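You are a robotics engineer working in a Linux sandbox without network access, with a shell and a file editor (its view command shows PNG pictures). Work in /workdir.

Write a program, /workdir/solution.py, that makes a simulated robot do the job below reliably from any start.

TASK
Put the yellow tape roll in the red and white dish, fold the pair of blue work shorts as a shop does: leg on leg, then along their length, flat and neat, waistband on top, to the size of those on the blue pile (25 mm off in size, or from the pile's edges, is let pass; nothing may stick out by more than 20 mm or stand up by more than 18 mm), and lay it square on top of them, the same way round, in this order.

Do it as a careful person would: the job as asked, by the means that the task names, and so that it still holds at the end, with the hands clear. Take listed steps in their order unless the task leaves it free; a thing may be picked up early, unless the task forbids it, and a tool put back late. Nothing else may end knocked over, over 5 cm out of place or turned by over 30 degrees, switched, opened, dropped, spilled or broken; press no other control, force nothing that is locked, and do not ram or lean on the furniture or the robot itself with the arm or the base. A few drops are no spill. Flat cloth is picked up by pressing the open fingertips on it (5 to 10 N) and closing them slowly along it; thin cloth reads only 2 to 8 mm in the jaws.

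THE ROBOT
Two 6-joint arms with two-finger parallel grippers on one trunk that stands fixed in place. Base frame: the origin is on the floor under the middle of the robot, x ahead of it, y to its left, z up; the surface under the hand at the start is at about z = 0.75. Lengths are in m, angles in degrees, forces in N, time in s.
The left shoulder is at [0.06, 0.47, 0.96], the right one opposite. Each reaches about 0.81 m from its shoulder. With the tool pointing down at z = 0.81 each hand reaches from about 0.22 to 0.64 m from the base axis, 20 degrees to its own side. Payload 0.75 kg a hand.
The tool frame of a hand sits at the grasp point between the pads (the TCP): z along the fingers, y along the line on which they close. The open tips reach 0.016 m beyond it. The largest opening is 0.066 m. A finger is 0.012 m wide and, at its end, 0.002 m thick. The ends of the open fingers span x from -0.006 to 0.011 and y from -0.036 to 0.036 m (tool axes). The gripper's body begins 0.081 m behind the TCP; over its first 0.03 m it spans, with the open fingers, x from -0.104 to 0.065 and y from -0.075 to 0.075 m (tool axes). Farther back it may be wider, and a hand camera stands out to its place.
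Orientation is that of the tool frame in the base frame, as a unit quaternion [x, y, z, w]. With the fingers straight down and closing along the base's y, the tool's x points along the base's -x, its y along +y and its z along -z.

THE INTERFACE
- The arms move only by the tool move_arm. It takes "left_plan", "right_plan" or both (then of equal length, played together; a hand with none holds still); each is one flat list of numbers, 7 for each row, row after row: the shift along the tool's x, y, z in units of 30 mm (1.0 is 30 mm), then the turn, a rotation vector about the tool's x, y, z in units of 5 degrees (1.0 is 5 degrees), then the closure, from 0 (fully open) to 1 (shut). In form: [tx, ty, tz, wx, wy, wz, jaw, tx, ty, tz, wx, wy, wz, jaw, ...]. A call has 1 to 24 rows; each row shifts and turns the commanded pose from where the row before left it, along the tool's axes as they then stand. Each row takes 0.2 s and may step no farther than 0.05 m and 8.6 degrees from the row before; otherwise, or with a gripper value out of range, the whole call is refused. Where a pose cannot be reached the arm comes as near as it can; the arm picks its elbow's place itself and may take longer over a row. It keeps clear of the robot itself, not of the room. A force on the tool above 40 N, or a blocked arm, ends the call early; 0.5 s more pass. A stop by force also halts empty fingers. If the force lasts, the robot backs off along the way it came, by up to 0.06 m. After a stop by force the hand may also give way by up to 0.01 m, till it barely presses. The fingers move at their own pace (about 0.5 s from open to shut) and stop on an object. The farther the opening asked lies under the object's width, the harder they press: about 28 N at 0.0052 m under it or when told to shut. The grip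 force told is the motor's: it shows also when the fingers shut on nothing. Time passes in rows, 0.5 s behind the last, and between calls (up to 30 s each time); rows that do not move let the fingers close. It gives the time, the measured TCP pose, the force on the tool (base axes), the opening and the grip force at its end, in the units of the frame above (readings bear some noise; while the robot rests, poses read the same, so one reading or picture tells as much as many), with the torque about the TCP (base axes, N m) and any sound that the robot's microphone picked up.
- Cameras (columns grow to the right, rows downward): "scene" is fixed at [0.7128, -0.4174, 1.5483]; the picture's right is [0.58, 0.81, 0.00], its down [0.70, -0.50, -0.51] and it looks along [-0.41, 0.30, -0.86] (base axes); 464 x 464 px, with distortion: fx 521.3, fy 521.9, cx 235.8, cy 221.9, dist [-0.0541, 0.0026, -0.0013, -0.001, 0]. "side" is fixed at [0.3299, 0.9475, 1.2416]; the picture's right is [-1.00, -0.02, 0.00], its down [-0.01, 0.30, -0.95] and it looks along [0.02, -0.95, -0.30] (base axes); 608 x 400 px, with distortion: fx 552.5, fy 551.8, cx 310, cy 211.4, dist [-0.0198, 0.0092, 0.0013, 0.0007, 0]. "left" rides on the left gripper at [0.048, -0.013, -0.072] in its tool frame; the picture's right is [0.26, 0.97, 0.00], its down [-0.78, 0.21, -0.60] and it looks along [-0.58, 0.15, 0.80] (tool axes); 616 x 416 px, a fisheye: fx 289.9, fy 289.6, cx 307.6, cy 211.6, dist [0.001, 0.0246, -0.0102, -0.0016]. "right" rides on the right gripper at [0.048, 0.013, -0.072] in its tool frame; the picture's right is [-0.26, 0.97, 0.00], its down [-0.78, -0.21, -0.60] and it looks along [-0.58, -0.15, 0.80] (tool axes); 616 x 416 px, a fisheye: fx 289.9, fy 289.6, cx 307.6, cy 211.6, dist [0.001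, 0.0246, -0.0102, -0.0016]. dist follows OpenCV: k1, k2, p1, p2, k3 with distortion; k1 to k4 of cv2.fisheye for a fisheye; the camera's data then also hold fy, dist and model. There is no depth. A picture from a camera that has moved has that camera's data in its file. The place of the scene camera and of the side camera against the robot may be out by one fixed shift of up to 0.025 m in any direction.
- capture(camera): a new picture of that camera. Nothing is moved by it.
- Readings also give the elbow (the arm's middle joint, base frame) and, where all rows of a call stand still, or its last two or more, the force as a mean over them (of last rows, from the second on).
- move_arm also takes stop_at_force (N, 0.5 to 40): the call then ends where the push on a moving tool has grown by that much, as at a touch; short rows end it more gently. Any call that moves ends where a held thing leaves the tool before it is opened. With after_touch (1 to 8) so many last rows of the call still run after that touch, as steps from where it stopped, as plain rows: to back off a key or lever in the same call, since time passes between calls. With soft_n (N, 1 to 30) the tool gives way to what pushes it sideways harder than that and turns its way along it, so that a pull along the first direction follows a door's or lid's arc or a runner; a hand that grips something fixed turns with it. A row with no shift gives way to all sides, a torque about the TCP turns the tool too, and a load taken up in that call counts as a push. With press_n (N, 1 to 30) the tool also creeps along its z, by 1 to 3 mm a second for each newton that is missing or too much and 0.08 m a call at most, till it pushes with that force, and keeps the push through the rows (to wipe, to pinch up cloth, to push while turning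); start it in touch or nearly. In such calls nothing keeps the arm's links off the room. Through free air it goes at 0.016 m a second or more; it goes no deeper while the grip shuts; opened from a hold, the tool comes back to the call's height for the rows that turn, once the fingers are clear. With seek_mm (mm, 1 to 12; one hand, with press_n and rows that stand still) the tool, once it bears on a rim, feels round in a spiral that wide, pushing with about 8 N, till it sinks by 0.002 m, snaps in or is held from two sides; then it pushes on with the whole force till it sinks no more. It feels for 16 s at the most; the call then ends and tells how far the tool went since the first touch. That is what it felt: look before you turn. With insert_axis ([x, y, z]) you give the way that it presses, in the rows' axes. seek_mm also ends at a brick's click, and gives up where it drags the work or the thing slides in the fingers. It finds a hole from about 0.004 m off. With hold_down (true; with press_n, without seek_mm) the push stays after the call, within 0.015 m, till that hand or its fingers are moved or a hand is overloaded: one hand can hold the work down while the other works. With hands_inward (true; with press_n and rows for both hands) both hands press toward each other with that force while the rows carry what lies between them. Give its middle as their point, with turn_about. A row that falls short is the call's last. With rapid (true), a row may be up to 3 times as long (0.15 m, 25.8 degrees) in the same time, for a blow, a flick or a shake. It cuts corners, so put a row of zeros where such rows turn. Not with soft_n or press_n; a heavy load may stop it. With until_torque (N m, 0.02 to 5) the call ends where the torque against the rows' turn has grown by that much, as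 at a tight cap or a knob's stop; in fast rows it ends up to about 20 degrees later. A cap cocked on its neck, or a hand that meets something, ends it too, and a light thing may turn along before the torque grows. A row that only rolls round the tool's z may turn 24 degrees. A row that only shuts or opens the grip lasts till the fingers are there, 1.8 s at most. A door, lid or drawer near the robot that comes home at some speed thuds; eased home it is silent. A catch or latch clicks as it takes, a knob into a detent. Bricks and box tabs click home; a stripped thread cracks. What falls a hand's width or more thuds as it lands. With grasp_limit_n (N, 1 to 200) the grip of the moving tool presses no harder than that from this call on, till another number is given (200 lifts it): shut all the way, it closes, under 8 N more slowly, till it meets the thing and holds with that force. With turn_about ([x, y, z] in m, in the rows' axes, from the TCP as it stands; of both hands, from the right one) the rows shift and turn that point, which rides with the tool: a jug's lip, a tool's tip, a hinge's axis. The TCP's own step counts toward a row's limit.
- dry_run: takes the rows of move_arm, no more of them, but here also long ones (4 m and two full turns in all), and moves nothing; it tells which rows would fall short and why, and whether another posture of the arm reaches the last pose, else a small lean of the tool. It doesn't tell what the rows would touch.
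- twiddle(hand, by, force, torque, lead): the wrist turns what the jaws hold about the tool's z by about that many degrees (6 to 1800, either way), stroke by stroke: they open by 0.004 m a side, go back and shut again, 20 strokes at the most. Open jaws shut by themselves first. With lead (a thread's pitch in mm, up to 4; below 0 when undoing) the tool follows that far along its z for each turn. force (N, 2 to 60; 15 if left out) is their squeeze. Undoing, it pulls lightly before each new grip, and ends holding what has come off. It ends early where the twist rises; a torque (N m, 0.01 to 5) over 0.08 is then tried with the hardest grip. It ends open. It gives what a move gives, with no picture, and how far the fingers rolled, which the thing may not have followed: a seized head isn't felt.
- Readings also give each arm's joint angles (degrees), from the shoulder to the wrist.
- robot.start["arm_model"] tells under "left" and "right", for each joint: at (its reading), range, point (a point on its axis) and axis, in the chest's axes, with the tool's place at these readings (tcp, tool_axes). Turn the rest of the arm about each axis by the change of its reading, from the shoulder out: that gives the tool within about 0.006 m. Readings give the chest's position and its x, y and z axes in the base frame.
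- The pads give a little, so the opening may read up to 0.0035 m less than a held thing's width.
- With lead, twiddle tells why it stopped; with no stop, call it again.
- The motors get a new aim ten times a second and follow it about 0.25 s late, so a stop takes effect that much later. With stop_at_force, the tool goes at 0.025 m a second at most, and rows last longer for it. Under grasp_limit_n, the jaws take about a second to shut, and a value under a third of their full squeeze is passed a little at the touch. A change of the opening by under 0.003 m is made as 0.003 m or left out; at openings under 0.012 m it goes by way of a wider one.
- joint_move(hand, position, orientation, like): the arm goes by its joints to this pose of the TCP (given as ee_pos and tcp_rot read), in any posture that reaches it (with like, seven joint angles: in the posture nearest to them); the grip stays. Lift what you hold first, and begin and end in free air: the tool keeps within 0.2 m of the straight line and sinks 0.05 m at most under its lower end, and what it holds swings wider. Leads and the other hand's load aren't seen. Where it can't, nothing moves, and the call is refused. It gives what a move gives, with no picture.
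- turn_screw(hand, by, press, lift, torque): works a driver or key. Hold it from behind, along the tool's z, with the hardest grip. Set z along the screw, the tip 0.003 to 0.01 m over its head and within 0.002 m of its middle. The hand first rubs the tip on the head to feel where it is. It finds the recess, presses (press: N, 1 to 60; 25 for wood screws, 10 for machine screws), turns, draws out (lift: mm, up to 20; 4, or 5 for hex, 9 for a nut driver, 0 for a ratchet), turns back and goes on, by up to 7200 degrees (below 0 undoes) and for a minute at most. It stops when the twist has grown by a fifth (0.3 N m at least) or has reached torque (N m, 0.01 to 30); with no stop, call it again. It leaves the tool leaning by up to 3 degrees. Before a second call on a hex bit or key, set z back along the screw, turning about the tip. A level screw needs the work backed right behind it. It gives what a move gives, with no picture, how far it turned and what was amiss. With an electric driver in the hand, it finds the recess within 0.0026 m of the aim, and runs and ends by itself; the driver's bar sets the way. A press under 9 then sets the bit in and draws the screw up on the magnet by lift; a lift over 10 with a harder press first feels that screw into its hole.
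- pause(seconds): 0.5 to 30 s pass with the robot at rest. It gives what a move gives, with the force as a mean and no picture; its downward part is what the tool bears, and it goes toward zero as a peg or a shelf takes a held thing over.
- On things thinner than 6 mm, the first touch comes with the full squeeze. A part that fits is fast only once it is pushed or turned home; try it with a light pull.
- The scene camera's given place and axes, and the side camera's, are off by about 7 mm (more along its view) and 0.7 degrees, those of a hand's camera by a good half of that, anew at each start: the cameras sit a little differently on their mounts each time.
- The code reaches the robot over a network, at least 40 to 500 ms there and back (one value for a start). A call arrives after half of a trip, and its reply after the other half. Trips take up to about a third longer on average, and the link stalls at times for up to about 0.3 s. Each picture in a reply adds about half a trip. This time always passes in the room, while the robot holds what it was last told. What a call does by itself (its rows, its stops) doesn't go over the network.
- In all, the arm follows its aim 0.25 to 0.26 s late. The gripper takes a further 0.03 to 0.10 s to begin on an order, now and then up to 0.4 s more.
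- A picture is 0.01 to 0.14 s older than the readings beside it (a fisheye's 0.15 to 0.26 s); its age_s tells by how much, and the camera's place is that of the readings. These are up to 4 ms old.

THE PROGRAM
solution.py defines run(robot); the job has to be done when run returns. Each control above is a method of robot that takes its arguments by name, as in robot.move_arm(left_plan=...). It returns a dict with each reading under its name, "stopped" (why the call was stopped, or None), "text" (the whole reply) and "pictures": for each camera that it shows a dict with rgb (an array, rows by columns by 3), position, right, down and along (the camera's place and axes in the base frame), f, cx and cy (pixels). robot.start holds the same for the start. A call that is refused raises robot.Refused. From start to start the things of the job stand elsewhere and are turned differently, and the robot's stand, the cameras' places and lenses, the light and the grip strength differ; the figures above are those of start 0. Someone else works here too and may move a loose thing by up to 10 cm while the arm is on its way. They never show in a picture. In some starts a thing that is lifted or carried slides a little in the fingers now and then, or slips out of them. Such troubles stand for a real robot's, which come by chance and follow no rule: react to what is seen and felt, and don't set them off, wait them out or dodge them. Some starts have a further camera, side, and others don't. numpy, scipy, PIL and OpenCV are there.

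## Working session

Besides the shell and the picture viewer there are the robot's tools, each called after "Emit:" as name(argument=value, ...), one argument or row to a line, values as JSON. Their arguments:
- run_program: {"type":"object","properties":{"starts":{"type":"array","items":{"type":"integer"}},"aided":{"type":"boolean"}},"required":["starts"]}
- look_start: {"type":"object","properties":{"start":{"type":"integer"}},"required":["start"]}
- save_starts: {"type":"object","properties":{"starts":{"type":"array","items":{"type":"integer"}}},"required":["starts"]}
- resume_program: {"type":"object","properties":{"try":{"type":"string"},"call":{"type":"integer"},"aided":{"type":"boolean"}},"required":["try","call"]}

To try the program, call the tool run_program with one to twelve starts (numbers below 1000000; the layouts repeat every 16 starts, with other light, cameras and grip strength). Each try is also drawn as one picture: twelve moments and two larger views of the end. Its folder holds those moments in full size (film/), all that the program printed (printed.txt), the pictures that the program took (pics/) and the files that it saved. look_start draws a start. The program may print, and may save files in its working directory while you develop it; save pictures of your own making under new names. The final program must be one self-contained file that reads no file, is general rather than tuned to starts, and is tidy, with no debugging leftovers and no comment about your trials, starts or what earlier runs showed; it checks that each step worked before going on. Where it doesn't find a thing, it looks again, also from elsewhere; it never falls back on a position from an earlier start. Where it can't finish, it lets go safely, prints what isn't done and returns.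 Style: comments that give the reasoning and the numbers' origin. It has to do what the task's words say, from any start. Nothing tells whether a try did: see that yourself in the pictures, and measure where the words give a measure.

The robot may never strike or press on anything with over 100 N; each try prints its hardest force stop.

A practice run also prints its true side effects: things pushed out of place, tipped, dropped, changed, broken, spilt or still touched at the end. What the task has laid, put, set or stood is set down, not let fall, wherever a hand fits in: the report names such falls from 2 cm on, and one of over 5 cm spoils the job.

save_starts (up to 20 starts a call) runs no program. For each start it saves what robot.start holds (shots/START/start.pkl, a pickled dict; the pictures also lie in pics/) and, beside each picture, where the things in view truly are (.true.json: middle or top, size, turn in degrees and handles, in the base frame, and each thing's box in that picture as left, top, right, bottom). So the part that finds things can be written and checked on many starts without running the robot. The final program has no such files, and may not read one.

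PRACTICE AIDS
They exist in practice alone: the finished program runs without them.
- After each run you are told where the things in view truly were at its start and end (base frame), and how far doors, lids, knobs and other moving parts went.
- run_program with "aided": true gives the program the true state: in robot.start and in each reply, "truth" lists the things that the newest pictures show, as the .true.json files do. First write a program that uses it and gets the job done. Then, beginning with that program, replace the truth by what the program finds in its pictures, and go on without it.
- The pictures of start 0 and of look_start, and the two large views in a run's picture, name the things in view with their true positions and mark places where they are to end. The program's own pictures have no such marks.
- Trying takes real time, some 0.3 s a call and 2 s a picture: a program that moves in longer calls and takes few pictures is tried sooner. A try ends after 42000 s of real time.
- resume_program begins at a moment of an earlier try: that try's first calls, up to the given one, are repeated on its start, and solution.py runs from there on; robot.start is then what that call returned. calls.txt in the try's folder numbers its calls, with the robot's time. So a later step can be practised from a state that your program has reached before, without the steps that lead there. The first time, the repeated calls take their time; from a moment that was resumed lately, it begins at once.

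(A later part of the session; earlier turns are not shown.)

```bash
cd /workdir && cat src/c_arms.py
```

```text
# ---------------------------------------------------------------- the arms

TWO_STAGE = False
STICKING = np.radians(0.9)   # friction keeps the shoulder this far behind its aim
STICKING_TORQUE = 2.4        # N m, which is what that much lag presses with


def turn_between(start, end):
    """The rotation vector, in the first tool's axes, that leads to the second."""
    return Rotation.from_matrix(start.T @ end).as_rotvec()


def upper_arm_angle(hand, position, axes):
    wrist = position - WRIST * axes[:, 2] - SHOULDER[hand]
    distance = np.linalg.norm(wrist)
    return np.degrees(np.arcsin(wrist[2] / distance) + np.arccos(min(distance / 0.606, 1)))


def shoulder_lag(hand, position):
    """How far the TCP would rise if the shoulder rose by its lag."""
    offset = position - SHOULDER[hand]
    return STICKING * np.cross(xyz(unit(heading_of(offset) - 90)), offset)


class Arms:
    """Takes the hands to poses (position, axes) and takes pictures.

    A hand truly stands turned by several degrees from its reading, enough to lift one open finger
    8 mm off the table. Fits to the shorts measure that twist; all poses given here allow for it.
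    """

    def __init__(self, robot):
        self.robot = robot
        self.reading = robot.start
        self.aim = {hand: self.told(hand) for hand in HANDS}
        self.lead = dict.fromkeys(HANDS, 0.0)   # how many shoulder lags the command lies above the aim
        self.opening = dict.fromkeys(HANDS, OPEN)
        self.twists = {hand: [(SHOULDER[hand], np.zeros(3), np.radians([4.0, 4.0, 4.0]))] for hand in HANDS}
        self.mounts = {hand: [] for hand in HANDS}
        self.scene_error = (np.zeros(6), np.r_[np.radians([0.8] * 3), [0.015] * 3])
        for hand in HANDS:
            if hand in robot.start['pictures']:
                self.hand_view(hand, robot.start['pictures'][hand])

    def told(self, hand):
        return (np.array(self.reading[hand + '_ee_pos']),
                Rotation.from_quat(self.reading[hand + '_tcp_rot']).as_matrix())

    def twist(self, hand, position):
        """The twist expected at a place and its doubt; it drifts by some 4 degrees a metre."""
        weights = np.array([1 / (doubt ** 2 + np.radians(4 * np.linalg.norm(position - place)) ** 2)
                            for place, _, doubt in self.twists[hand]])
        twist = (weights * [twist for _, twist, _ in self.twists[hand]]).sum(0) / weights.sum(0)
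        return twist, np.hypot(weights.max(0) ** -0.5, np.radians(0.5))

    def pose(self, hand):
        position, axes = self.told(hand)
        return position, rotation(self.twist(hand, position)[0]) @ axes

    def place(self, hand):
        return self.told(hand)[0]

    def width(self, hand):
        return self.reading[hand + '_gripper_width']

    def holds(self, hand, least=0.0008):
        return self.width(hand) > least and self.reading[hand + '_grip_force'] > 2

    def hand_view(self, hand, picture):
        pose, mounts = self.told(hand), self.mounts[hand]
        twist, doubt = self.twist(hand, pose[0])
        view = View(hand, picture, np.r_[twist, 0, 0, 0], np.r_[doubt, [0.003] * 3], pose, self.width(hand))
        if self.width(hand) > 0.06 and len(mounts) < 3:
            mount = mount_error(view, pose, self.width(hand))
            mounts.extend([] if mount is None else [mount])
        if mounts:
            view.told += pose[1] @ np.median(mounts, 0)
        return view

    def look(self, camera):
        picture = self.robot.capture(camera=camera)['pictures'][camera]
        return self.hand_view(camera, picture) if camera in HANDS else View(camera, picture, *self.scene_error)

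    def learn(self, view):
        """Keep what a fit has shown about a camera."""
        if view.camera in HANDS:
            self.twists[view.camera].append((view.pivot, view.error[:3], view.doubt[:3]))
        else:
            self.scene_error = (view.error, np.hypot(view.doubt, np.r_[np.radians([0.1] * 3), [0.001] * 3]))

    def correct_aim(self, hand, share, turn_share=0.0):
        """Count the next rows from a share of the way to where the hand is, to make up for what it lacks."""
        (position, axes), (told, told_axes) = self.aim[hand], self.told(hand)
        self.aim[hand] = (position + share * (told - position),
                          axes @ rotation(turn_share * turn_between(axes, told_axes)))

    def send(self, rows, **options):
        """Play the rows. If a stop or a row out of reach ends that early, give that row's index."""
        for first in range(0, len(next(iter(rows.values()))), 24):
            plans = {hand + '_plan': np.ravel(own[first:first + 24]).tolist() for hand, own in rows.items()}
            self.reading = self.robot.move_arm(**plans, **options)
            ending = self.reading['stopped'] or next((text for name, text in self.reading.items() if 'out of reach' in name), '')
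            for hand in rows:
                if ending:
                    self.aim[hand] = self.told(hand)
                if self.reading['stopped']:   # the robot counts on from where it stopped
                    self.lead[hand] = 0.0
                elif 'press_n' in options:    # its command has crept on under the surface
                    self.correct_aim(hand, UP)
                    lever = np.linalg.norm((self.place(hand) - SHOULDER[hand])[:2])
                    self.lead[hand] = -1 - options['press_n'] * lever / STICKING_TORQUE
            if ending:
                row = re.search(r'row (\d+)', ending)
                return first + (int(row.group(1)) - 1 if row else 0)
        return None

    def step_to(self, hand, position, axes, pressing):
        """Move the aim to a pose; give the shift, the turn and the axes that the command starts from."""
        axes = rotation(-self.twist(hand, position)[0]) @ axes
        start, start_axes = self.aim[hand]
        shift = position - start
        if pressing:
            shift[2] = 0
        else:
            rise = upper_arm_angle(hand, position, axes) - upper_arm_angle(hand, start, start_axes)
            lead = np.clip(np.clip(self.lead[hand], -1, 1) + rise / 0.4, -1, 1)
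            shift += lead * shoulder_lag(hand, position) - self.lead[hand] * shoulder_lag(hand, start)
            self.lead[hand] = lead
        self.aim[hand] = (position, axes)
        return shift, turn_between(start_axes, axes), start_axes

    def by_way_of(self, stage):
        """The stage, after one halfway to it if a wrist would swing out of reach in between."""
        halfway = {hand: ((self.aim[hand][0] + position) / 2, axes @ rotation(turn_between(axes, self.aim[hand][1]) / 2))
                   for hand, (position, axes) in stage.items()}
        if all(in_reach(hand, *pose, REACH + 0.008) for hand, pose in halfway.items()):
            return [stage]
        return [{hand: reaching(hand, *pose) for hand, pose in halfway.items()}, stage]

    def rows_to(self, stage, speed, pressing):
        steps = {hand: self.step_to(hand, *pose, pressing) for hand, pose in stage.items()}
        # A row takes 0.2 s and may turn by 8.6 degrees; its units are 30 mm and 5 degrees.
        count = int(np.ceil(max(max(np.linalg.norm(shift) / (0.2 * speed), np.degrees(np.linalg.norm(turn)) / 8.4, 1)
                                for shift, turn, _ in steps.values())))
        return [{hand: [*shift / count @ axes @ rotation(turn * row / count) / 0.03,
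                        *np.degrees(turn) / count / 5, 1 - self.opening[hand] / OPEN]
                 for hand, (shift, turn, axes) in steps.items()} for row in range(count)]

    def move(self, ways, speed=0.24, openings=None, touching=False, **options):
        """Take hands through their lists of poses, in step. It ends early at a force, or if a grip is lost."""
        self.opening.update(openings or {})
        pressing = 'press_n' in options
        stages = [{hand: way[min(index, len(way) - 1)] for hand, way in ways.items()}
                  for index in range(max(map(len, ways.values())))]
        for attempt in range(1, 5):
            rows = [(index, row) for index, stage in enumerate(stages) for part in self.by_way_of(stage)
                    for row in self.rows_to(part, speed, pressing)]
            last = self.send({hand: [row[hand] for _, row in rows] for hand in ways}, **options)
            if last is None:
                break
            stopped = self.reading['stopped']
            if stopped and not ('held thing' in stopped and all(self.holds(hand) for hand in ways if not self.opening[hand])):
                return
            if last == len(rows) - 1:
                return
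            stages = stages[rows[last + 1][0]:]
            if not stopped and len(stages) > 1:   # a pose on the way may lean farther
                stages[0] = {hand: reaching(hand, *pose, reach=REACH - 0.01 * attempt) for hand, pose in stages[0].items()}
        if not (touching or pressing):
            for hand in ways:
                self.correct_aim(hand, 0.6, 0.15)

    def settle(self, poses, within=0.004):
        """Make up for what the hands still lack of these poses."""
        for _ in range(2):
            off = [hand for hand in poses if np.linalg.norm(self.place(hand) - poses[hand][0]) > within]
            if not off:
                return
            for hand in off:
                self.correct_aim(hand, 1.0)
            self.move({hand: [poses[hand]] for hand in off})

    def grip(self, openings, rows=1, **options):
        """Change the openings in so many even steps, with the hands at rest."""
        plans = {hand: [[0] * 6 + [1 - step / OPEN] for step in np.linspace(self.opening[hand], opening, rows + 1)[1:]]
                 for hand, opening in openings.items()}
        self.opening.update(openings)
        return self.send(plans, **options)

    def shut(self, hands, rows=1, **options):
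        """Shut the fingers; a call can end before they are there."""
        for _ in range(3):
            if self.grip(dict.fromkeys(hands, 0.0), rows, **options) is None and max(map(self.width, hands)) < 0.02:
                return
            rows = 1

    def touch(self, poses, force, **options):
        """Come straight down on these poses and creep on till the fingertips bear with that force."""
        self.settle({hand: raised(pose, 0.016) for hand, pose in poses.items()}, 0.005)
        self.move({hand: [pose] for hand, pose in poses.items()}, speed=0.12, touching=True)
        for _ in range(5):
            before = {hand: self.place(hand)[2] for hand in poses}
            self.grip({hand: self.opening[hand] for hand in poses}, 4, press_n=force, **options)
            # A joint that sticks in mid-air stands still too, so the height has to be right as well.
            if all(before[hand] - 0.004 < self.place(hand)[2] < poses[hand][0][2] + 0.009 for hand in poses):
                return

    def approach(self, poses, opening):
        self.move({hand: [raised(pose, 0.06), raised(pose, 0.016)] for hand, pose in poses.items()},
                  openings=dict.fromkeys(poses, opening))

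    def pinch(self, poses, opening, force, rows):
        """Gather flat cloth into a ridge under each of these poses."""
        self.approach(poses, opening)
        self.touch(poses, force)
        if TWO_STAGE:
            self.grip(dict.fromkeys(poses, 0.024), rows, press_n=force)
            self.shut(poses)
        else:
            self.shut(poses, rows, press_n=force)
            self.shut(poses, grasp_limit_n=24)
```

```bash
cd /workdir && cat src/e_fold.py
```

```text
# ---------------------------------------------------------------- leg on leg
# The left leg goes onto the right one, which gives the pile's way round. Cloth stays flat where it
# is pulled and rucks where it is pushed, so the shorts are first drawn round by their left side
# till both hands can reach the right side, where that has to be laid.

CLOTH = TABLE + 0.002
HEM_OPENING = 0.046
HEM_FINGER = np.array([0.016, -0.008])   # the outer finger's place in the hem's corner
HEM_CLOSING = -65                        # and the heading from it to the inner finger
SCOOP_LEAN, SCOOP_TOWARD = 52, -57
SCOOP_DEPTH, SCOOP_RETREAT = 0.024, 0.014
NECK_GOAL = np.array([0.41, 0.32])
SWEEP_RISE = 0.008
FACING = {'left': -90, 'right': 90}      # jaws along the seam, turned so that no wrist meets its stop


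def holds_cloth(arms, hands, least=0.0008):
    return all(arms.holds(hand, least) for hand in hands)


def find_corner(arms, hand, shape, guess, viewpoint):
    """Measure a corner from close by with the hand that is to take it."""
    for height in (0.0, 0.05, 0.1):
        position, axes = viewpoint(guess)
        arms.move({hand: [reaching(hand, position + height * UP, axes)]}, openings={hand: OPEN})
        views = [arms.look(hand)]
        corner, seen = fit_shape(views, shape, search_shape(views, shape, guess, 0.04, 20), first=0.015)
        if seen > 0.6 * shape.lengths.sum():
            return corner
    raise Failed('a corner of the shorts is not to be seen')


def draw_hem_in(arms, shorts):
    """Slide the left hem toward the middle, into the right hand's reach; say where its corner may be."""
    way = [tips_at(shorts.at(u, v, CLOTH), tool(shorts.angle + yaw))
           for u, v, yaw in ((0.049, 0.242, -90), (0.06, 0.137, -80), (0.092, 0.037, -68))]
    arms.approach({'left': way[0]}, 0.053)
    arms.touch({'left': way[0]}, 4)
    arms.move({'left': way[1:]}, speed=0.12, press_n=4)
    arms.move({'left': [raised(way[-1], 0.1)]})
    return Frame(shorts.to_base((0.003, 0.093)), shorts.angle + 28)


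def scoop_pose(corner, inside):
    """The hand leaning sideways, its lower fingertip on the table `inside` of the waist's side."""
    toward = corner.angle + SCOOP_TOWARD
    return tips_at(corner.at(-0.026, -inside, TABLE), tool(toward + 90, SCOOP_LEAN, toward), OPEN / 2 + 0.001)


def take_waist(arms, corner):
    """Slide one finger under the waist's corner; a pinch would leave a lasting crease in the band.

    Gives the place of the grip in the shorts' frame.
    """
    for attempt in range(3):
        corner = find_corner(arms, 'left', WAIST_CORNER, corner, lambda at: raised(scoop_pose(at, -0.03), 0.09))
        depth = SCOOP_DEPTH + 0.006 * attempt
        start, end = scoop_pose(corner, -0.018), scoop_pose(corner, depth)
        push = dict(insert_axis=(-UP @ start[1]).tolist())
        arms.move({'left': [raised(start, 0.016)]})
        arms.touch({'left': start}, 3 + attempt, **push)
        # Friction on the table holds the soft arm back by some 12 mm.
        arms.move({'left': [scoop_pose(corner, depth + 0.012)]}, speed=0.05, press_n=3 + attempt, **push)
        inside = depth + (corner.to_own(end[0][:2]) - corner.to_own(arms.place('left')[:2]))[1]
        # Closing, the lower finger goes forward too and would ruck the band, so the hand gives way.
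        back = xyz(-SCOOP_RETREAT * (attempt == 0) * unit(corner.angle + SCOOP_TOWARD))
        arms.move({'left': [(arms.place('left') + back, end[1])]}, openings={'left': 0.0}, touching=True)
        arms.shut(['left'])
        if holds_cloth(arms, ['left']):
            return np.array([LENGTH - 0.026, WAIST - inside + 0.004])
        arms.move({'left': [raised(start, 0.03)]}, openings={'left': OPEN})
    raise Failed('the waist would not be picked up')


def hem_pose(corner):
    point = corner.at(*HEM_FINGER + HEM_OPENING / 2 * unit(HEM_CLOSING), CLOTH)
    yaw = corner.angle + HEM_CLOSING + 90
    # It leans only about the line on which the jaws close, so that both fingers bear alike.
    return tips_at(point, reaching('right', point + TIP * UP, tool(yaw), yaw)[1])


def take_hem(arms, corner):
    """Pinch the hem's corner; give the place of the grip in the shorts' frame."""
    for attempt in range(3):
        corner = find_corner(arms, 'right', HEM_CORNER, corner, lambda at: raised(hem_pose(at), 0.1))
        arms.pinch({'right': hem_pose(corner)}, HEM_OPENING, 7 + attempt, 2)
        if holds_cloth(arms, ['right']):
            # The leg hangs from where the inner finger came down.
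            return (0, HEM) + HEM_FINGER + HEM_OPENING * unit(HEM_CLOSING)
        arms.grip({'right': HEM_OPENING})
    raise Failed('the hem would not be picked up')


def flap_point(shorts, grip, angle, tautness=1.0, base=0.77):
    """Where a grip on the left half is when that stands at an angle from the table."""
    across, height = tautness * grip[1] * unit(angle)
    return shorts.at(grip[0], across, base + height)


def draw_round(arms, shorts, grips):
    """Lift the left half and draw the waist to the left; the right half swings after it. Give its frame."""
    neck = shorts.to_base((LENGTH, 0))
    hem_yaw = heading_of(-arms.pose('right')[1][:, 0])
    arms.move({'left': [raised(arms.pose('left'), 0.03)],
               'right': [reaching('right', xyz(arms.place('right'), 0.86), tool(hem_yaw))]}, speed=0.16)
    ways = {hand: [] for hand in HANDS}
    for share in (0.1, 0.25, 0.5, 0.75, 1.0):
        step = share * (NECK_GOAL - neck)
        # The right half trails from the neck along a line 29 degrees off the middle seam.
        angle = trailing(shorts.angle + 29, step, 0.42) - 29
        moved = Frame(neck + step - LENGTH * unit(angle), angle)
        toward = angle + SCOOP_TOWARD - 18 * share
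        ways['left'].append((flap_point(moved, grips['left'], 32), tool(toward + 90, SCOOP_LEAN + (22 - SCOOP_LEAN) * share, toward)))
        ways['right'].append(reaching('right', flap_point(moved, grips['right'], 60 + 25 * share, 0.95),
                                      tool(hem_yaw + 15 * share)))
    arms.move(ways, speed=0.16)
    if not holds_cloth(arms, HANDS):
        raise Failed('the shorts slipped out of the fingers')
    found, seen = fit_shape([arms.look('scene')], LOWER_HALF, moved, slack=(0.03, 5))
    return found if seen > 0.25 else moved


def lay_flap(arms, shorts, grips):
    """Take the left half over the middle seam, a little slack, and lay it on the right one."""
    ways = {hand: [] for hand in HANDS}
    for angle, tautness, base in ((95, 0.9, 0.77), (130, 0.88, 0.77), (160, 0.93, 0.77), (180, 1.0, 0.79)):
        left, right = (flap_point(shorts, grips[hand], angle, tautness, base) for hand in HANDS)
        # The waist's edge has to end up pointing outward, so that hand leans back as far as it can.
        leans = [tool(shorts.angle, lean, shorts.angle + 90) for lean in range(min(25, angle - 90), -1, -1)]
        upright = reaching('left', left, tool(shorts.angle))[1]
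        ways['left'].append((left, next((axes for axes in leans if in_reach('left', left, axes)), upright)))
        ways['right'].append(reaching('right', right, tool(shorts.angle - (90 + HEM_CLOSING) * (angle / 90 - 1))))
    arms.move(ways, speed=0.16)
    arms.settle({hand: ways[hand][-1] for hand in HANDS}, 0.007)
    arms.grip({'left': 0.026, 'right': HEM_OPENING})
    clear = left + xyz(0.045 * unit(shorts.angle - 90), 0.004)
    arms.move({'left': [reaching('left', clear + height * UP, tool(shorts.angle)) for height in (0, 0.07)],
               'right': [raised(ways['right'][-1], height) for height in (0.03, 0.07)]}, speed=0.15)


def stroke_outward(arms, shorts, stations):
    """Brush outward just over the cloth; that unrolls an edge which stayed turned up, and drags nothing."""
    def pose(hand, inside, height):
        u = stations[hand]
        return reaching(hand, shorts.at(u, inside - np.interp(u, *SIDE.T), height), tool(shorts.angle + FACING[hand]))

    starts = {hand: pose(hand, 0.15, CLOTH + TIP + 0.003) for hand in stations}
    arms.approach(starts, 0.04)
    arms.touch(starts, 2)
    heights = {hand: arms.place(hand)[2] + SWEEP_RISE for hand in stations}
    for inside in (0.15, 0.115, 0.075, 0.035, -0.005):
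        arms.move({hand: [pose(hand, inside, heights[hand])] for hand in stations}, speed=0.12)
    arms.move({hand: [pose(hand, 0.015, heights[hand] + 0.06)] for hand in stations})


def find_strip(arms, guess):
    for height in (1.05, 1.12):
        arms.move({hand: [reaching(hand, guess.at(u, v, height), tool(guess.angle + FACING[hand]))]
                   for hand, u, v in (('left', 0.36, -0.03), ('right', 0.04, -0.26))}, openings=dict.fromkeys(HANDS, OPEN))
        views = [arms.look(camera) for camera in HANDS + ('scene',)]
        strip, seen = fit_shape(views, STRIP, search_shape(views, STRIP, guess, 0.06, 10))
        if seen > 0.7:
            return strip
    raise Failed('the legs do not lie on each other')


def fold_leg_on_leg(arms, shorts):
    hem_corner = draw_hem_in(arms, shorts)
    # The slide draws the waist's corner some 20 mm toward the hem.
    grips = {'left': take_waist(arms, Frame(shorts.to_base((LENGTH - 0.02, WAIST)), shorts.angle + 5)),
             'right': take_hem(arms, hem_corner)}
    shorts = draw_round(arms, shorts, grips)
    lay_flap(arms, shorts, grips)
    stroke_outward(arms, shorts, {'left': 0.31, 'right': 0.05})
    pile = find_pile(arms)
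    stroke_outward(arms, shorts, {'right': 0.17})
    return find_strip(arms, shorts), pile


# ---------------------------------------------------------------- along their length
# Both hands pinch the line of the fold and lift it till both ends hang. Laid down backward, the
# legs go under and the waistband lies on top.

FOLD_GRIPS = {'left': -0.04, 'right': -0.25}   # v of each grip
FOUR_SHEETS = 0.0055                           # doubled in the jaws they read 6 mm or more, two of them under 5
LAID = Frame((0.46, 0.31), -48)                # as near to the pile as the right hand can lay it
LAY_DOWN = ((0.27, 1.04), (0.22, 0.99), (0.15, 0.94), (0.025, 0.815), (0.0, 0.795))   # u and z of the grips


def fold_axes(hand, angle):
    """The jaws across the fold. The hands face each other and lean apart, which leaves 40 mm between them."""
    return tool(angle + FACING[hand], 12)


def fold_poses(frame, u, height):
    return {hand: reaching(hand, frame.at(u, v, height), fold_axes(hand, frame.angle)) for hand, v in FOLD_GRIPS.items()}


def pinch_fold(arms, strip):
    points = {hand: strip.at(CROSS, v, CLOTH + 0.003) for hand, v in FOLD_GRIPS.items()}
    # A pressing hand creeps away from its shoulder by about 6 mm.
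    poses = {hand: tips_at(point + xyz(0.006 * unit(heading_of(SHOULDER[hand] - point))), fold_axes(hand, strip.angle))
             for hand, point in points.items()}
    for force in (8, 10, 12):
        arms.pinch(poses, OPEN, force, 3)
        poses = {hand: pose for hand, pose in poses.items() if not holds_cloth(arms, [hand], FOUR_SHEETS)}
        if not poses:
            return
        if force < 12:
            arms.grip(dict.fromkeys(poses, OPEN))
    if not holds_cloth(arms, HANDS):
        raise Failed('the shorts would not be pinched for the second fold')


def fold_along_length(arms, strip):
    """Ends with the left hand still holding the corner where the two folds meet."""
    pinch_fold(arms, strip)
    top = LAY_DOWN[0][1]
    lifted, hung = strip.to_base((CROSS + 0.09, 0)), LAID.to_base((LAY_DOWN[0][0], 0))
    arms.move({hand: [pose] for hand, pose in fold_poses(strip, CROSS + 0.04, 0.92).items()}, speed=0.18)
    stages = [fold_poses(Frame(lifted + share * (hung - lifted), strip.angle + share * (LAID.angle - strip.angle)), 0, top)
              for share in np.linspace(0, 1, 5)]
    arms.move({hand: [stage[hand] for stage in stages] for hand in HANDS}, speed=0.18)
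    stages = [fold_poses(LAID, u, height) for u, height in LAY_DOWN[1:]]
    arms.move({hand: [stage[hand] for stage in stages] for hand in HANDS}, speed=0.16)
    if not holds_cloth(arms, HANDS):
        raise Failed('the shorts slipped out of the fingers')
    arms.grip({'right': 0.033})
    arms.move({'right': [fold_poses(LAID, u, height)['right'] for u, height in ((-0.01, 0.835), (0.03, 0.93))]})
```

```bash
cd /workdir && cat src/f_pile.py dev/g3.py dev/hook.py dev/build.sh
```

```text
# ---------------------------------------------------------------- onto the pile
# Only the left hand gets to the pile. Hanging from one hand the shorts would fall into pleats, so
# they are drawn there by their lifted corner and steered like a trailer, while the right hand watches.

TOW_POINT = np.array([0.03, FOLD_GRIPS['left'] - 0.006])   # the pinch holds the first 28 mm upright
TOW_AXIS = 124       # the heading, in the shorts' frame, along which they follow without turning
TOW_LENGTH = 0.19    # from the grip to where a sideways pull turns them about
TOW_HEIGHT = 0.855   # lifts their front over the pile's edge
RUN_IN = 0.34
WATCHING = (np.array([0.42, -0.03, 1.05]), tool(82, 28))


def towed(angle, places):
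    """The shorts' heading at each place of the grip."""
    angles = [angle]
    for step in np.diff(places, axis=0):
        angles.append(trailing(angles[-1] + TOW_AXIS, step, TOW_LENGTH) - TOW_AXIS)
    return np.array(angles)


def tow_plan(grip, angle, pile):
    """Places of the grip, and the shorts' headings there, on a way that ends square on the pile.

    It has two straight legs. On the long last one the shorts swing into line whatever went before.
    """
    end = pile.to_base(TOW_POINT)
    bends = [end - RUN_IN * unit(pile.angle + TOW_AXIS + lag) for lag in np.arange(0, 35, 0.25)]
    bend = min(bends, key=lambda bend: abs(wrap(towed(angle, [grip, bend, end])[-1] - pile.angle)))
    places = np.vstack([np.linspace(grip, bend, 7)[:-1], np.linspace(bend, end, 15)])
    return places, towed(angle, places)


def tow_pose(place, angle, height):
    return reaching('left', xyz(place, height), tool(angle - 90))


def watch_tow(arms):
    pass


def draw_onto_pile(arms, pile):
    arms.move({'left': [tow_pose(arms.place('left'), LAID.angle, TOW_HEIGHT)], 'right': [WATCHING]},
              openings={'right': OPEN})
    view = arms.look('right')
    if fit_shape([view], PILE, pile, slack=(0.003, 0.5))[1] > 0.3:
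        arms.learn(view)
    places, angles = tow_plan(arms.place('left')[:2], LAID.angle, pile)
    heights = np.interp(range(len(places)), [len(places) - 4, len(places) - 1], [TOW_HEIGHT, PILE_TOP + 0.04])
    poses = [tow_pose(*step) for step in zip(places, angles, heights)]
    for first, last in ((1, 7), (7, 13), (13, 16), (16, 18), (18, 21)):
        arms.move({'left': poses[first:last]}, speed=0.15)
        if not holds_cloth(arms, ['left']):
            raise Failed('the shorts slipped out of the fingers')
        watch_tow(arms)
    arms.settle({'left': poses[-1]})
    arms.grip({'left': 0.033})
    arms.move({'left': [tow_pose(places[-1] + back * unit(pile.angle), pile.angle, height)
                        for back, height in ((-0.01, PILE_TOP + 0.085), (0.03, PILE_TOP + 0.18))]})

def _after(name, tag, *cams):
    fn = globals()[name]
    def wrapped(arms, *a, **k):
        r = fn(arms, *a, **k); dbg('==', name, *([r] if isinstance(r, np.ndarray) else [])); snap(arms, tag, *cams); return r
    globals()[name] = wrapped
_after('take_waist', 'scooped', 'left')
_after('lay_flap', 'released', 'left')
_after('fold_along_length', 'fold2', 'scene')
_after('draw_onto_pile', 'placed', 'right')
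def watch_tow(arms): snap(arms, 'tow', 'right', 'left')
def _press(arms, place, angle, height, opening, tag):
    pose = tips_at(xyz(place, height), tool(angle))
    pose = reaching('left', *pose)
    arms.move({'left': [raised(arms.pose('left'), 0.0), raised(pose, 0.06)]}, openings={'left': opening})
    arms.move({'left': [raised(pose, 0.025), pose]}, speed=0.1, touching=True)
    arms.grip({'left': opening}, 4)
    arms.move({'left': [raised(pose, 0.06)]})
    snap(arms, tag, 'right')
def _body(robot):
    global SCOOP_LEAN, SCOOP_DEPTH, SCOOP_RETREAT, TWO_STAGE
    arms = Arms(robot); k = _layout()
    SCOOP_LEAN, SCOOP_DEPTH, SCOOP_RETREAT = ((52, 0.024, 0.014), (54, 0.03, 0.024), (52, 0.02, 0.0))[k % 3]
    TWO_STAGE = k % 2 == 0
    dbg('variant', k, SCOOP_LEAN, SCOOP_DEPTH, SCOOP_RETREAT, TWO_STAGE)
    survey(arms, PILE_VIEW[0], np.array([0.38, -0.36, 1.1]))
    find_pile(arms)
    put_tape_in_dish(arms)
    shorts = survey(arms, np.array([0.40, 0.22, 1.1]), np.array([0.40, -0.22, 1.1]))
    dbg('mounts', {h: np.round(np.array(m) * 1000, 1).tolist() for h, m in arms.mounts.items()})
    strip, pile = fold_leg_on_leg(arms, shorts)
    fold_along_length(arms, strip)
    draw_onto_pile(arms, pile)
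    arms.move({'left': [(pile.at(0.14, -0.08, 1.05), tool(-90))]}, openings={'left': OPEN}); snap(arms, 'above', 'left')
    o = _T['pair of blue work shorts']; corner = np.array(o['own_corners'][3][:2]); a = heading_of(np.array(o['neck'][:2]) - o['own_corners'][2][:2]) - 90
    if abs(wrap(a - pile.angle)) < 25:
        _press(arms, corner + turned((-0.022, 0.016), a), a - 90, PILE_TOP + 0.004, 0.026, 'pat_waist')
        _press(arms, pile.to_base((0.022, -0.05)), pile.angle, PILE_TOP + 0.012, 0.06, 'pat_corner')
        _press(arms, pile.to_base((0.022, -0.24)), pile.angle, PILE_TOP + 0.012, 0.06, 'pat_far')
        _press(arms, pile.to_base((0.022, -0.14)), pile.angle, PILE_TOP + 0.012, 0.06, 'pat_mid')
        _press(arms, pile.to_base((0.16, -0.025)), pile.angle - 90, PILE_TOP + 0.012, 0.06, 'pat_seam')
    arms.move({'left': [(pile.at(0.16, -0.10, 1.08), tool(-90))]}, openings={'left': OPEN}); snap(arms, 'end', 'left')
run = _wrap_run(_body)

# ================================================================ practice only
import pickle as _pickle, inspect as _inspect, time as _time, traceback as _tb
np.set_printoptions(precision=3, suppress=True, linewidth=200)
_LOG = []; _T = {}; _T0 = _time.time(); _ARMS = []
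def dbg(*a):
    with open('dbg.txt', 'a') as f: print(*a, file=f)
_LOW = ('send', 'move', 'settle', 'grip', 'shut', 'press', 'look', 'move_arm', 'capture', 'pause', '_where', 'wrapped', '<listcomp>', '<dictcomp>', '<genexpr>', 'snap')
def _where():
    f = _inspect.currentframe(); names = []
    while f is not None and f.f_code.co_name in _LOW: names.append(f.f_code.co_name); f = f.f_back
    return '%s:%d' % (f.f_code.co_name, f.f_lineno), names[-1]
class _Proxy:
    def __init__(s, robot): s.r = robot; s.start = robot.start; s.Refused = robot.Refused; s.last = robot.start; s.n = 0; s.tag = None; s.note(robot.start)
    def note(s, r):
        for o in r.get('truth', []):
            if o['name'].startswith('folded') and o['centre'][2] < 0.766: continue
            _T[o['name']] = o
    def move_arm(s, **kw):
        r = s.last = s.r.move_arm(**kw); s.n += 1; w, how = _where()
        opts = {k: v for k, v in kw.items() if not k.endswith('_plan')}
        _LOG.append(('move ' + w, {k: v for k, v in r.items() if k != 'text'}, opts))
        for h in HANDS:
            if h + '_plan' in kw:
                p = np.array(r[h + '_ee_pos']); d = np.round((p - _ARMS[-1].aim[h][0]) * 1000).astype(int) if _ARMS else ''
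                dbg('%3d t=%.1f(%d) %s %s %s n=%d p=%s d=%s F=%s w=%.4f g=%.0f %s %s' % (s.n, r['t'], _time.time() - _T0, w, how, h[0].upper(), len(kw[h + '_plan']) // 7, p, d, np.round(r[h + '_contact_force']).astype(int), r[h + '_gripper_width'], r[h + '_grip_force'], ' '.join('%s=%s' % (k, np.round(v, 2)) for k, v in opts.items()), ('STOP ' + str(r['stopped'])[:70]) if r['stopped'] else ' '.join('SHORT %s %s' % (k[:5], v) for k, v in r.items() if 'out of reach' in k)))
        return r
    def pause(s, **kw): s.n += 1; s.last = s.r.pause(**kw); return s.last
    def capture(s, camera):
        r = s.r.capture(camera=camera); s.n += 1; s.note(r); tag = s.tag or _where()[0]
        r = dict(r, state={k: v for k, v in s.last.items() if k not in ('pictures', 'text')})
        if _ARMS: r['twist'] = _ARMS[-1].twist(camera, _ARMS[-1].place(camera)) if camera in HANDS else _ARMS[-1].scene_error
        _LOG.append(('cap %s %s' % (camera, tag), r))
        o = [o for o in r.get('truth', []) if o['name'] == 'pair of blue work shorts']
        dbg('%3d cap %s %s' % (s.n, camera, tag), *(('corners', o[0]['own_corners'], 'top', o[0]['top_z'], 'neck', o[0].get('neck'), 'ext', o[0].get('corners')) if o else ()))
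        return r
def snap(arms, tag, *cams):
    arms.robot.tag = tag
    for c in cams:
        try: arms.robot.capture(camera=c)
        except arms.robot.Refused: pass
    arms.robot.tag = None
_init = Arms.__init__
def _new_init(self, robot): _init(self, robot); _ARMS.append(self)
Arms.__init__ = _new_init
_fit = fit_shape
def fit_shape(views, shape, guess, *a, **k):
    f, seen = _fit(views, shape, guess, *a, **k)
    name = ([n for n, v in globals().items() if v is shape] + ['?'])[0]
    dbg('    fit', name, 'guess', guess.origin, '%.1f' % guess.angle, '->', f.origin, '%.1f' % f.angle, 'seen %.2f' % seen, *['%s w=%s dp=%s' % (v.camera, np.round(np.degrees(v.error[:3]), 1), np.round(v.error[3:] * 1000)) for v in views])
    return f, seen
def _finder(fn, name):
    def wrapped(view, *a, **k):
        p = fn(view, *a, **k); t = _T.get(name)
        dbg('    find', name, view.camera, p, '' if p is None or t is None else 'err %s' % np.round((p - t['centre'][:2]) * 1000))
        return p
    return wrapped
find_tape = _finder(find_tape, 'yellow tape roll'); find_dish = _finder(find_dish, 'red and white dish')
_TAPES = [(0.468,-0.373),(0.492,-0.317),(0.426,-0.334),(0.533,-0.314),(0.529,-0.353),(0.545,-0.309),(0.515,-0.305),(0.46,-0.39),(0.447,-0.381),(0.459,-0.309),(0.472,-0.365),(0.499,-0.321),(0.495,-0.333),(0.482,-0.406),(0.553,-0.302),(0.499,-0.348)]
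def _layout():
    o = _T.get('yellow tape roll')
    return 0 if o is None else int(np.argmin([np.hypot(o['centre'][0] - x, o['centre'][1] - y) for x, y in _TAPES]))
def _wrap_run(body):
    def run(robot):
        p = _Proxy(robot)
        try: body(p)
        except Exception: dbg(_tb.format_exc()); print(_tb.format_exc()[-300:])
        finally: _pickle.dump(_LOG, open('log.pkl', 'wb'))
    return run
#!/bin/bash
# build.sh [variant file]: final program, or practice build with the hook and a variant
cd /workdir
for f in src/*.py; do cat $f; echo; done | cat -s > /tmp/_s.py
python - <<P
import re
s=''.join(open(f).read().rstrip('\n')+'\n\n\n' for f in sorted(__import__('glob').glob('src/*.py'))).rstrip('\n')+'\n'
if '$1': s+=open('dev/hook.py').read()+open('$1').read()
open('solution.py','w').write(s)
P
```

```bash
cd /workdir && cat src/b_vision.py
```

```text
# ---------------------------------------------------------------- pictures

# A hull round one finger in the tool's axes, with y counted outward from its pad.
FINGER = np.array([(-0.006, 0, TIP), (0.011, 0, TIP), (-0.006, 0.003, TIP), (0.011, 0.003, TIP),
                   (0.022, 0, -0.05), (-0.028, 0, -0.055), (-0.028, 0.025, -0.05),
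                   (0.022, 0.028, -0.035), (0.03, 0.032, -0.075), (-0.028, 0, -0.081)])


class View:
    """One picture. The camera truly stands turned about `pivot` and shifted from where it is told.

    `error` holds that turn (a rotation vector in the base's axes) and the shift, `doubt` the
    standard deviation of each of the six numbers.
    """

    def __init__(self, camera, picture, error, doubt, hand_pose=None, opening=OPEN):
        self.camera = camera
        self.told = np.array(picture['position'], float)
        self.axes = np.array([picture['right'], picture['down'], picture['along']], float)
        self.lens = np.array([[picture['f'], 0, picture['cx']],
                              [0, picture.get('fy', picture['f']), picture['cy']], [0, 0, 1]], float)
        self.fisheye = picture.get('model') == 'fisheye'
        self.distortion = np.array(picture.get('dist', np.zeros(5)), float)
        self.pivot = self.told if hand_pose is None else hand_pose[0]
        self.error = np.array(error, float)
        self.doubt = np.array(doubt, float)
        self.rgb = cv2.GaussianBlur(np.asarray(picture['rgb'], np.float32), (0, 0), 0.8)
        self.clear = np.ones(self.rgb.shape[:2], np.uint8)
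        if hand_pose is not None:
            self.hide_fingers(hand_pose, opening)
        red, green, blue = np.moveaxis(self.rgb, 2, 0)
        # Ratios don't change with the light: the cloth has about +0.15, the wood -0.15 to -0.35
        # and the grey robot about 0. Only the tape has far more green than its red and blue.
        self.blueness = (blue - red) / (blue + red + 12)
        self.yellowness = (2 * green - red - blue) / (red + 10)
        self.cloth = (self.blueness > 0.06) & (blue - red > 7) & (green > red) & (green < 1.05 * blue)

    def hide_fingers(self, hand_pose, opening):
        position, axes = hand_pose
        hidden = np.zeros_like(self.clear)
        share = np.linspace(0, 1, 9)[:, None, None, None]   # the fisheye bends the hull's edges
        for side in (-1, 1):
            hull = (FINGER + [0, opening / 2, 0]) * [1, side, 1]
            points = (hull[:, None] * share + hull[None] * (1 - share)).reshape(-1, 3)
            pixels = self.pixels(position + points @ axes.T - self.told)
            cv2.fillConvexPoly(hidden, cv2.convexHull(pixels.astype(np.int32)), 1)
        rows, columns = np.indices(hidden.shape)
        in_circle = np.hypot(columns - self.lens[0, 2], rows - self.lens[1, 2]) < 1.03 * self.lens[0, 0]
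        self.clear = ((cv2.dilate(hidden, np.ones((17, 17), np.uint8)) == 0) & in_circle).astype(np.uint8)

    def pixels(self, directions):
        """Where directions, in the base's axes as they are told, fall in the picture."""
        x, y, z = np.moveaxis(directions @ self.axes.T, -1, 0)
        k = self.distortion
        if self.fisheye:
            radius = np.hypot(x, y) + 1e-12
            angle = np.minimum(np.arctan2(radius, z), 1.5)
            scale = angle * np.polyval([k[3], k[2], k[1], k[0], 1], angle ** 2) / radius
            x, y = x * scale, y * scale
        else:
            x, y = x / np.maximum(z, 1e-3), y / np.maximum(z, 1e-3)
            r2 = np.minimum(x * x + y * y, 2)
            scale = np.polyval([k[4], k[1], k[0], 1], r2)
            x, y = (x * scale + 2 * k[2] * x * y + k[3] * (r2 + 2 * x * x),
                    y * scale + k[2] * (r2 + 2 * y * y) + 2 * k[3] * x * y)
        return np.stack([x, y], -1) * np.diag(self.lens)[:2] + self.lens[:2, 2]

    def directions(self, pixels):
        undistort = cv2.fisheye.undistortPoints if self.fisheye else cv2.undistortPoints
        flat = undistort(np.asarray(pixels, float).reshape(-1, 1, 2), self.lens, self.distortion).reshape(-1, 2)
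        rays = np.c_[flat, np.ones(len(flat))] @ self.axes
        return rays / np.linalg.norm(rays, axis=1)[:, None]

    def place(self, error):
        turn = rotation(error[:3])
        return self.pivot + turn @ (self.told - self.pivot) + error[3:], turn

    def on_plane(self, directions, height, error):
        centre, turn = self.place(error)
        rays = directions @ turn.T
        return centre[:2] + rays[:, :2] * ((height - centre[2]) / np.minimum(rays[:, 2], -0.05))[:, None]

    def sample(self, image, pixels):
        """Values of an image at pixels (any shape of at least two axes); 0 outside the picture."""
        pixels = np.asarray(pixels, np.float32)
        grid = pixels if pixels.ndim == 3 else pixels[:, None]
        values = cv2.remap(image.astype(np.float32), grid[..., 0], grid[..., 1], cv2.INTER_LINEAR)
        return values if pixels.ndim == 3 else values[:, 0]

    def plane_pixels(self, xs, ys, height):
        """Where a grid on a level plane (rows along x, columns along y) falls in the picture."""
        centre, turn = self.place(self.error)
        x, y = np.meshgrid(xs, ys, indexing='ij')
        return self.pixels((np.stack([x, y, np.full_like(x, height)], -1) - centre) @ turn)

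    def edges(self):
        """Directions to where cloth borders on wood, and to points just inside those."""
        mask = cv2.morphologyEx(self.cloth.astype(np.uint8), cv2.MORPH_OPEN, np.ones((3, 3), np.uint8))
        contours, _ = cv2.findContours(mask, cv2.RETR_LIST, cv2.CHAIN_APPROX_NONE)
        border = [contour[::3, 0] for contour in contours if len(contour) > 60]
        if not border:
            return np.zeros((0, 3)), np.zeros((0, 3))
        border = np.concatenate(border).astype(np.float32)
        soft = cv2.GaussianBlur(mask.astype(np.float32), (0, 0), 2.5)
        out = -np.c_[self.sample(cv2.Sobel(soft, -1, 1, 0), border), self.sample(cv2.Sobel(soft, -1, 0, 1), border)]
        out /= np.linalg.norm(out, axis=1)[:, None] + 1e-6
        # Wood is warmer and brighter in red than the cloth, even in its shadow; the arms are darker.
        red_out, red_in = (self.sample(self.rgb[..., 0], border + step * out) for step in (6, -3))
        wood = (self.sample(self.blueness, border + 6 * out) < -0.07) & (red_out > np.maximum(60, 1.05 * red_in))
        seen = np.minimum(self.sample(self.clear, border), self.sample(self.clear, border + 7 * out)) > 0.99
        edge = self.directions(border + 0.5 * out)
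        # Rays flatter than 20 degrees are too coarse, and they reach the room beyond the table.
        keep = wood & seen & (edge[:, 2] < -0.34)
        return edge[keep], self.directions(border - 2 * out)[keep]


def mount_error(view, hand_pose, opening):
    """How far a hand's camera sits from its told place, in the tool's axes; None if that isn't clear.

    It is up to 8 mm off, and the two fingertips are marks at known places that show it.
    """
    position, axes = hand_pose
    rows, columns = np.indices(view.clear.shape)
    pixels, light = np.stack([columns, rows], -1), view.rgb.max(2)
    corners, found = [], []
    for side in (-1, 1):
        # The fingertip's corner on the camera's side, and a point farther up the finger.
        corners.append(position + axes @ [0.008, side * (opening / 2 + 0.001), TIP] - view.told)
        tip, shank = view.pixels(corners[-1] + np.array([(0, 0, 0), (-0.005, side * 0.0125, -0.03)]) @ axes.T)
        near = np.linalg.norm(pixels - tip, axis=2) < 32
        finger = np.percentile(light[np.linalg.norm(pixels - shank, axis=2) < 20], 70)
        dark = near & (light < finger + 0.35 * (np.percentile(light[near], 75) - finger))
        count, labels, sizes, _ = cv2.connectedComponentsWithStats(dark.astype(np.uint8))
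        if count < 2:
            return None
        points = pixels[labels == 1 + sizes[1:, cv2.CC_STAT_AREA].argmax()]
        ahead = points @ (tip - shank) / np.linalg.norm(tip - shank)
        found.append(points[ahead > ahead.max() - 1.5].mean(0))
    fit = least_squares(lambda shift: np.ravel(view.pixels(corners - axes @ shift) - found), np.zeros(3), x_scale=0.001)
    return fit.x if np.abs(fit.fun).max() < 2.5 and np.abs(fit.x).max() < 0.012 else None


class Border:
    """The cloth's edge points of one view, for fitting a shape to them."""

    def __init__(self, view, shape):
        self.view = view
        self.rays, inside = view.edges()
        bottom, top = shape.heights
        points = view.on_plane(self.rays, bottom, view.error)
        # A step in the picture is drawn out along the line of sight; undoing that gives the normal.
        sight = points - view.place(view.error)[0][:2]
        distance = np.linalg.norm(sight, axis=1)[:, None] + 1e-9
        step = points - view.on_plane(inside, bottom, view.error)
        step -= sight / distance * ((step * sight / distance).sum(1) * (1 - self.rays[:, 2] ** 2))[:, None]
        self.normals = step / (np.linalg.norm(step, axis=1)[:, None] + 1e-9)
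        # Against the table a near side shows its foot and a far side its top.
        self.heights = np.where((self.normals * sight).sum(1) < 0, bottom, top)
        # Cloth lies within some 2 mm of its outline, and a pixel covers more from far and flat.
        self.noise = 0.002 + 0.003 * (view.told[2] - TABLE) / self.rays[:, 2] ** 2

    def points(self, error=None):
        return self.view.on_plane(self.rays, self.heights, self.view.error if error is None else error)


def search_shape(views, shape, guess, reach, swing):
    """The frame within `reach` and `swing` of the guess at which most edge points lie on the shape."""
    borders = [Border(view, shape) for view in views]
    points = np.concatenate([border.points() for border in borders])
    normals = np.concatenate([border.normals for border in borders])
    middle = shape.corners.mean(0)
    size = np.linalg.norm(shape.corners - middle, axis=1).max()
    centre = guess.to_base(middle)
    near = np.flatnonzero(np.linalg.norm(points - centre, axis=1) < size + 1.5 * reach)
    near = near[::max(1, len(near) // 120)]
    step = reach / 5
    best_score, best = 0.0, guess
    if not len(near):
        return best
    shifts = step * np.stack(np.meshgrid(range(-5, 6), range(-5, 6)), -1).reshape(-1, 2)
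    for angle in guess.angle + np.linspace(-swing, swing, 9):
        own = turned(points[near] - centre - shifts[:, None], -angle) + middle
        _, distance = shape.nearest(own.reshape(-1, 2), np.tile(turned(normals[near], -angle), (len(shifts), 1)))
        scores = np.maximum(0, 1 - distance.reshape(len(shifts), -1) / (1.5 * step)).sum(1)
        if scores.max() > best_score:
            best_score = scores.max()
            best = Frame(centre + shifts[scores.argmax()] - turned(middle, angle), angle)
    return best


def fit_shape(views, shape, guess, slack=(0.05, 20.0), first=0.03):
    """Fit the shape's frame and each view's error to the edge points; give the frame and the length seen.

    A known flat shape fixes a camera's tilt and its place against the shape, and two cameras a
    known way apart fix the heading too. `slack` is how far the frame may be from the guess, and
    `first` how far off the outline a point may be and still count at the beginning.
    """
    borders = [Border(view, shape) for view in views]
    prior = np.concatenate([guess.origin, [guess.angle]] + [view.error for view in views])
    doubt = np.concatenate([[slack[0], slack[0], slack[1]]] + [view.doubt for view in views])
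    x = prior.copy()

    def own_points(x, i):
        return Frame(x, x[2]).to_own(borders[i].points(x[3 + 6 * i:9 + 6 * i]))

    for scale in np.geomspace(first, 0.004, 16):
        matrix, vector = np.eye(len(x)), (prior - x) / doubt
        for i, border in enumerate(borders):
            points = own_points(x, i)
            side, distance = shape.nearest(points, turned(border.normals, -x[2]))
            normals = shape.normals[side]
            miss = ((points - shape.corners[side]) * normals).sum(1)
            # Neighbouring points err together, so four of them count as one.
            weight = 0.25 / border.noise ** 2 / (1 + (distance / np.maximum(scale, border.noise)) ** 2) ** 3
            slopes = np.zeros((len(points), len(x)))
            for j in [0, 1, 2, *range(3 + 6 * i, 9 + 6 * i)]:
                nudged = x.copy()
                nudged[j] += 1e-3 * doubt[j]
                slopes[:, j] = ((own_points(nudged, i) - points) * normals).sum(1) / 1e-3
            matrix += slopes.T @ (slopes * weight[:, None])
            vector -= slopes.T @ (weight * miss)
        x += np.linalg.solve(matrix, vector) * doubt
    left_in_doubt = np.sqrt(np.diag(np.linalg.inv(matrix))) * doubt
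    matched = []
    for i, (view, border) in enumerate(zip(views, borders)):
        view.error, view.doubt = x[3 + 6 * i:9 + 6 * i], left_in_doubt[3 + 6 * i:9 + 6 * i]
        points = own_points(x, i)
        matched.append(points[shape.nearest(points, turned(border.normals, -x[2]))[1] < 0.012])
    return Frame(x, x[2]), shape.coverage(np.concatenate(matched))


def find_circle(view, height, steps, near, reach, hidden=False):
    """The middle of a round thing within `reach` of `near`, or None.

    Each step is an image, two radii and the least by which the image is higher at the first radius
    than at the second. All have to hold on most of the 24 spokes that are in sight.
    """
    cell, margin = 0.002, 40
    span = np.arange(-int(reach / cell) - margin, int(reach / cell) + margin + 1) * cell
    pixels = view.plane_pixels(near[0] + span, near[1] + span, height)
    seen = view.sample(np.where(hidden, 0, view.clear), pixels) > 0.99

    def on_spokes(array, radius):
        starts = [np.round(radius * unit(angle) / cell).astype(int) + margin for angle in range(0, 360, 15)]
        size = len(span) - 2 * margin
        return np.array([array[row:row + size, column:column + size] for row, column in starts])

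    valid, agreeing, score = True, True, 0
    for image, high, low, least in steps:
        flat = cv2.GaussianBlur(view.sample(image, pixels), (0, 0), 0.8)
        contrast = (on_spokes(flat, high) - on_spokes(flat, low)) / least
        valid = valid & on_spokes(seen, high) & on_spokes(seen, low)
        agreeing = agreeing & (contrast > 1)
        score = score + np.clip(contrast, -1, 8)
    count, agreeing = valid.sum(0), (agreeing & valid).sum(0)
    score = (score * valid).sum(0) / np.sqrt(np.maximum(count, 1)) * (agreeing >= np.maximum(7, 0.6 * count))
    if score.max() <= 0:
        return None
    row, column = np.unravel_index(score.argmax(), score.shape)
    return np.array([near[0] + span[row + margin], near[1] + span[column + margin]])


def find_tape(view, near, reach):
    """A yellow ring, less yellow both inside and outside."""
    inner, outer = TAPE_RADII
    steps = [(view.yellowness, inner + 0.004, inner - 0.004, 0.04), (view.yellowness, outer - 0.004, outer + 0.005, 0.04)]
    return find_circle(view, TABLE + TAPE_HEIGHT + 0.003, steps, near, reach)


def find_dish(view, near, reach):
    """A disc that is whiter than the wood round it, inside a thin red rim. The roll may hide part of it."""
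    red, green, _ = np.moveaxis(view.rgb, 2, 0)
    redness = (red - green) / (red + green + 12)
    white = np.where(view.cloth | (view.rgb.sum(2) < 200), -0.3, view.blueness)
    steps = [(white, DISH_RADIUS - 0.011, DISH_RADIUS + 0.005, 0.03), (redness, DISH_RADIUS, DISH_RADIUS - 0.008, 0.012)]
    roll = cv2.dilate((view.yellowness > 0.15).astype(np.uint8), np.ones((7, 7), np.uint8)) > 0
    return find_circle(view, DISH_RIM, steps, near, reach, roll)
```

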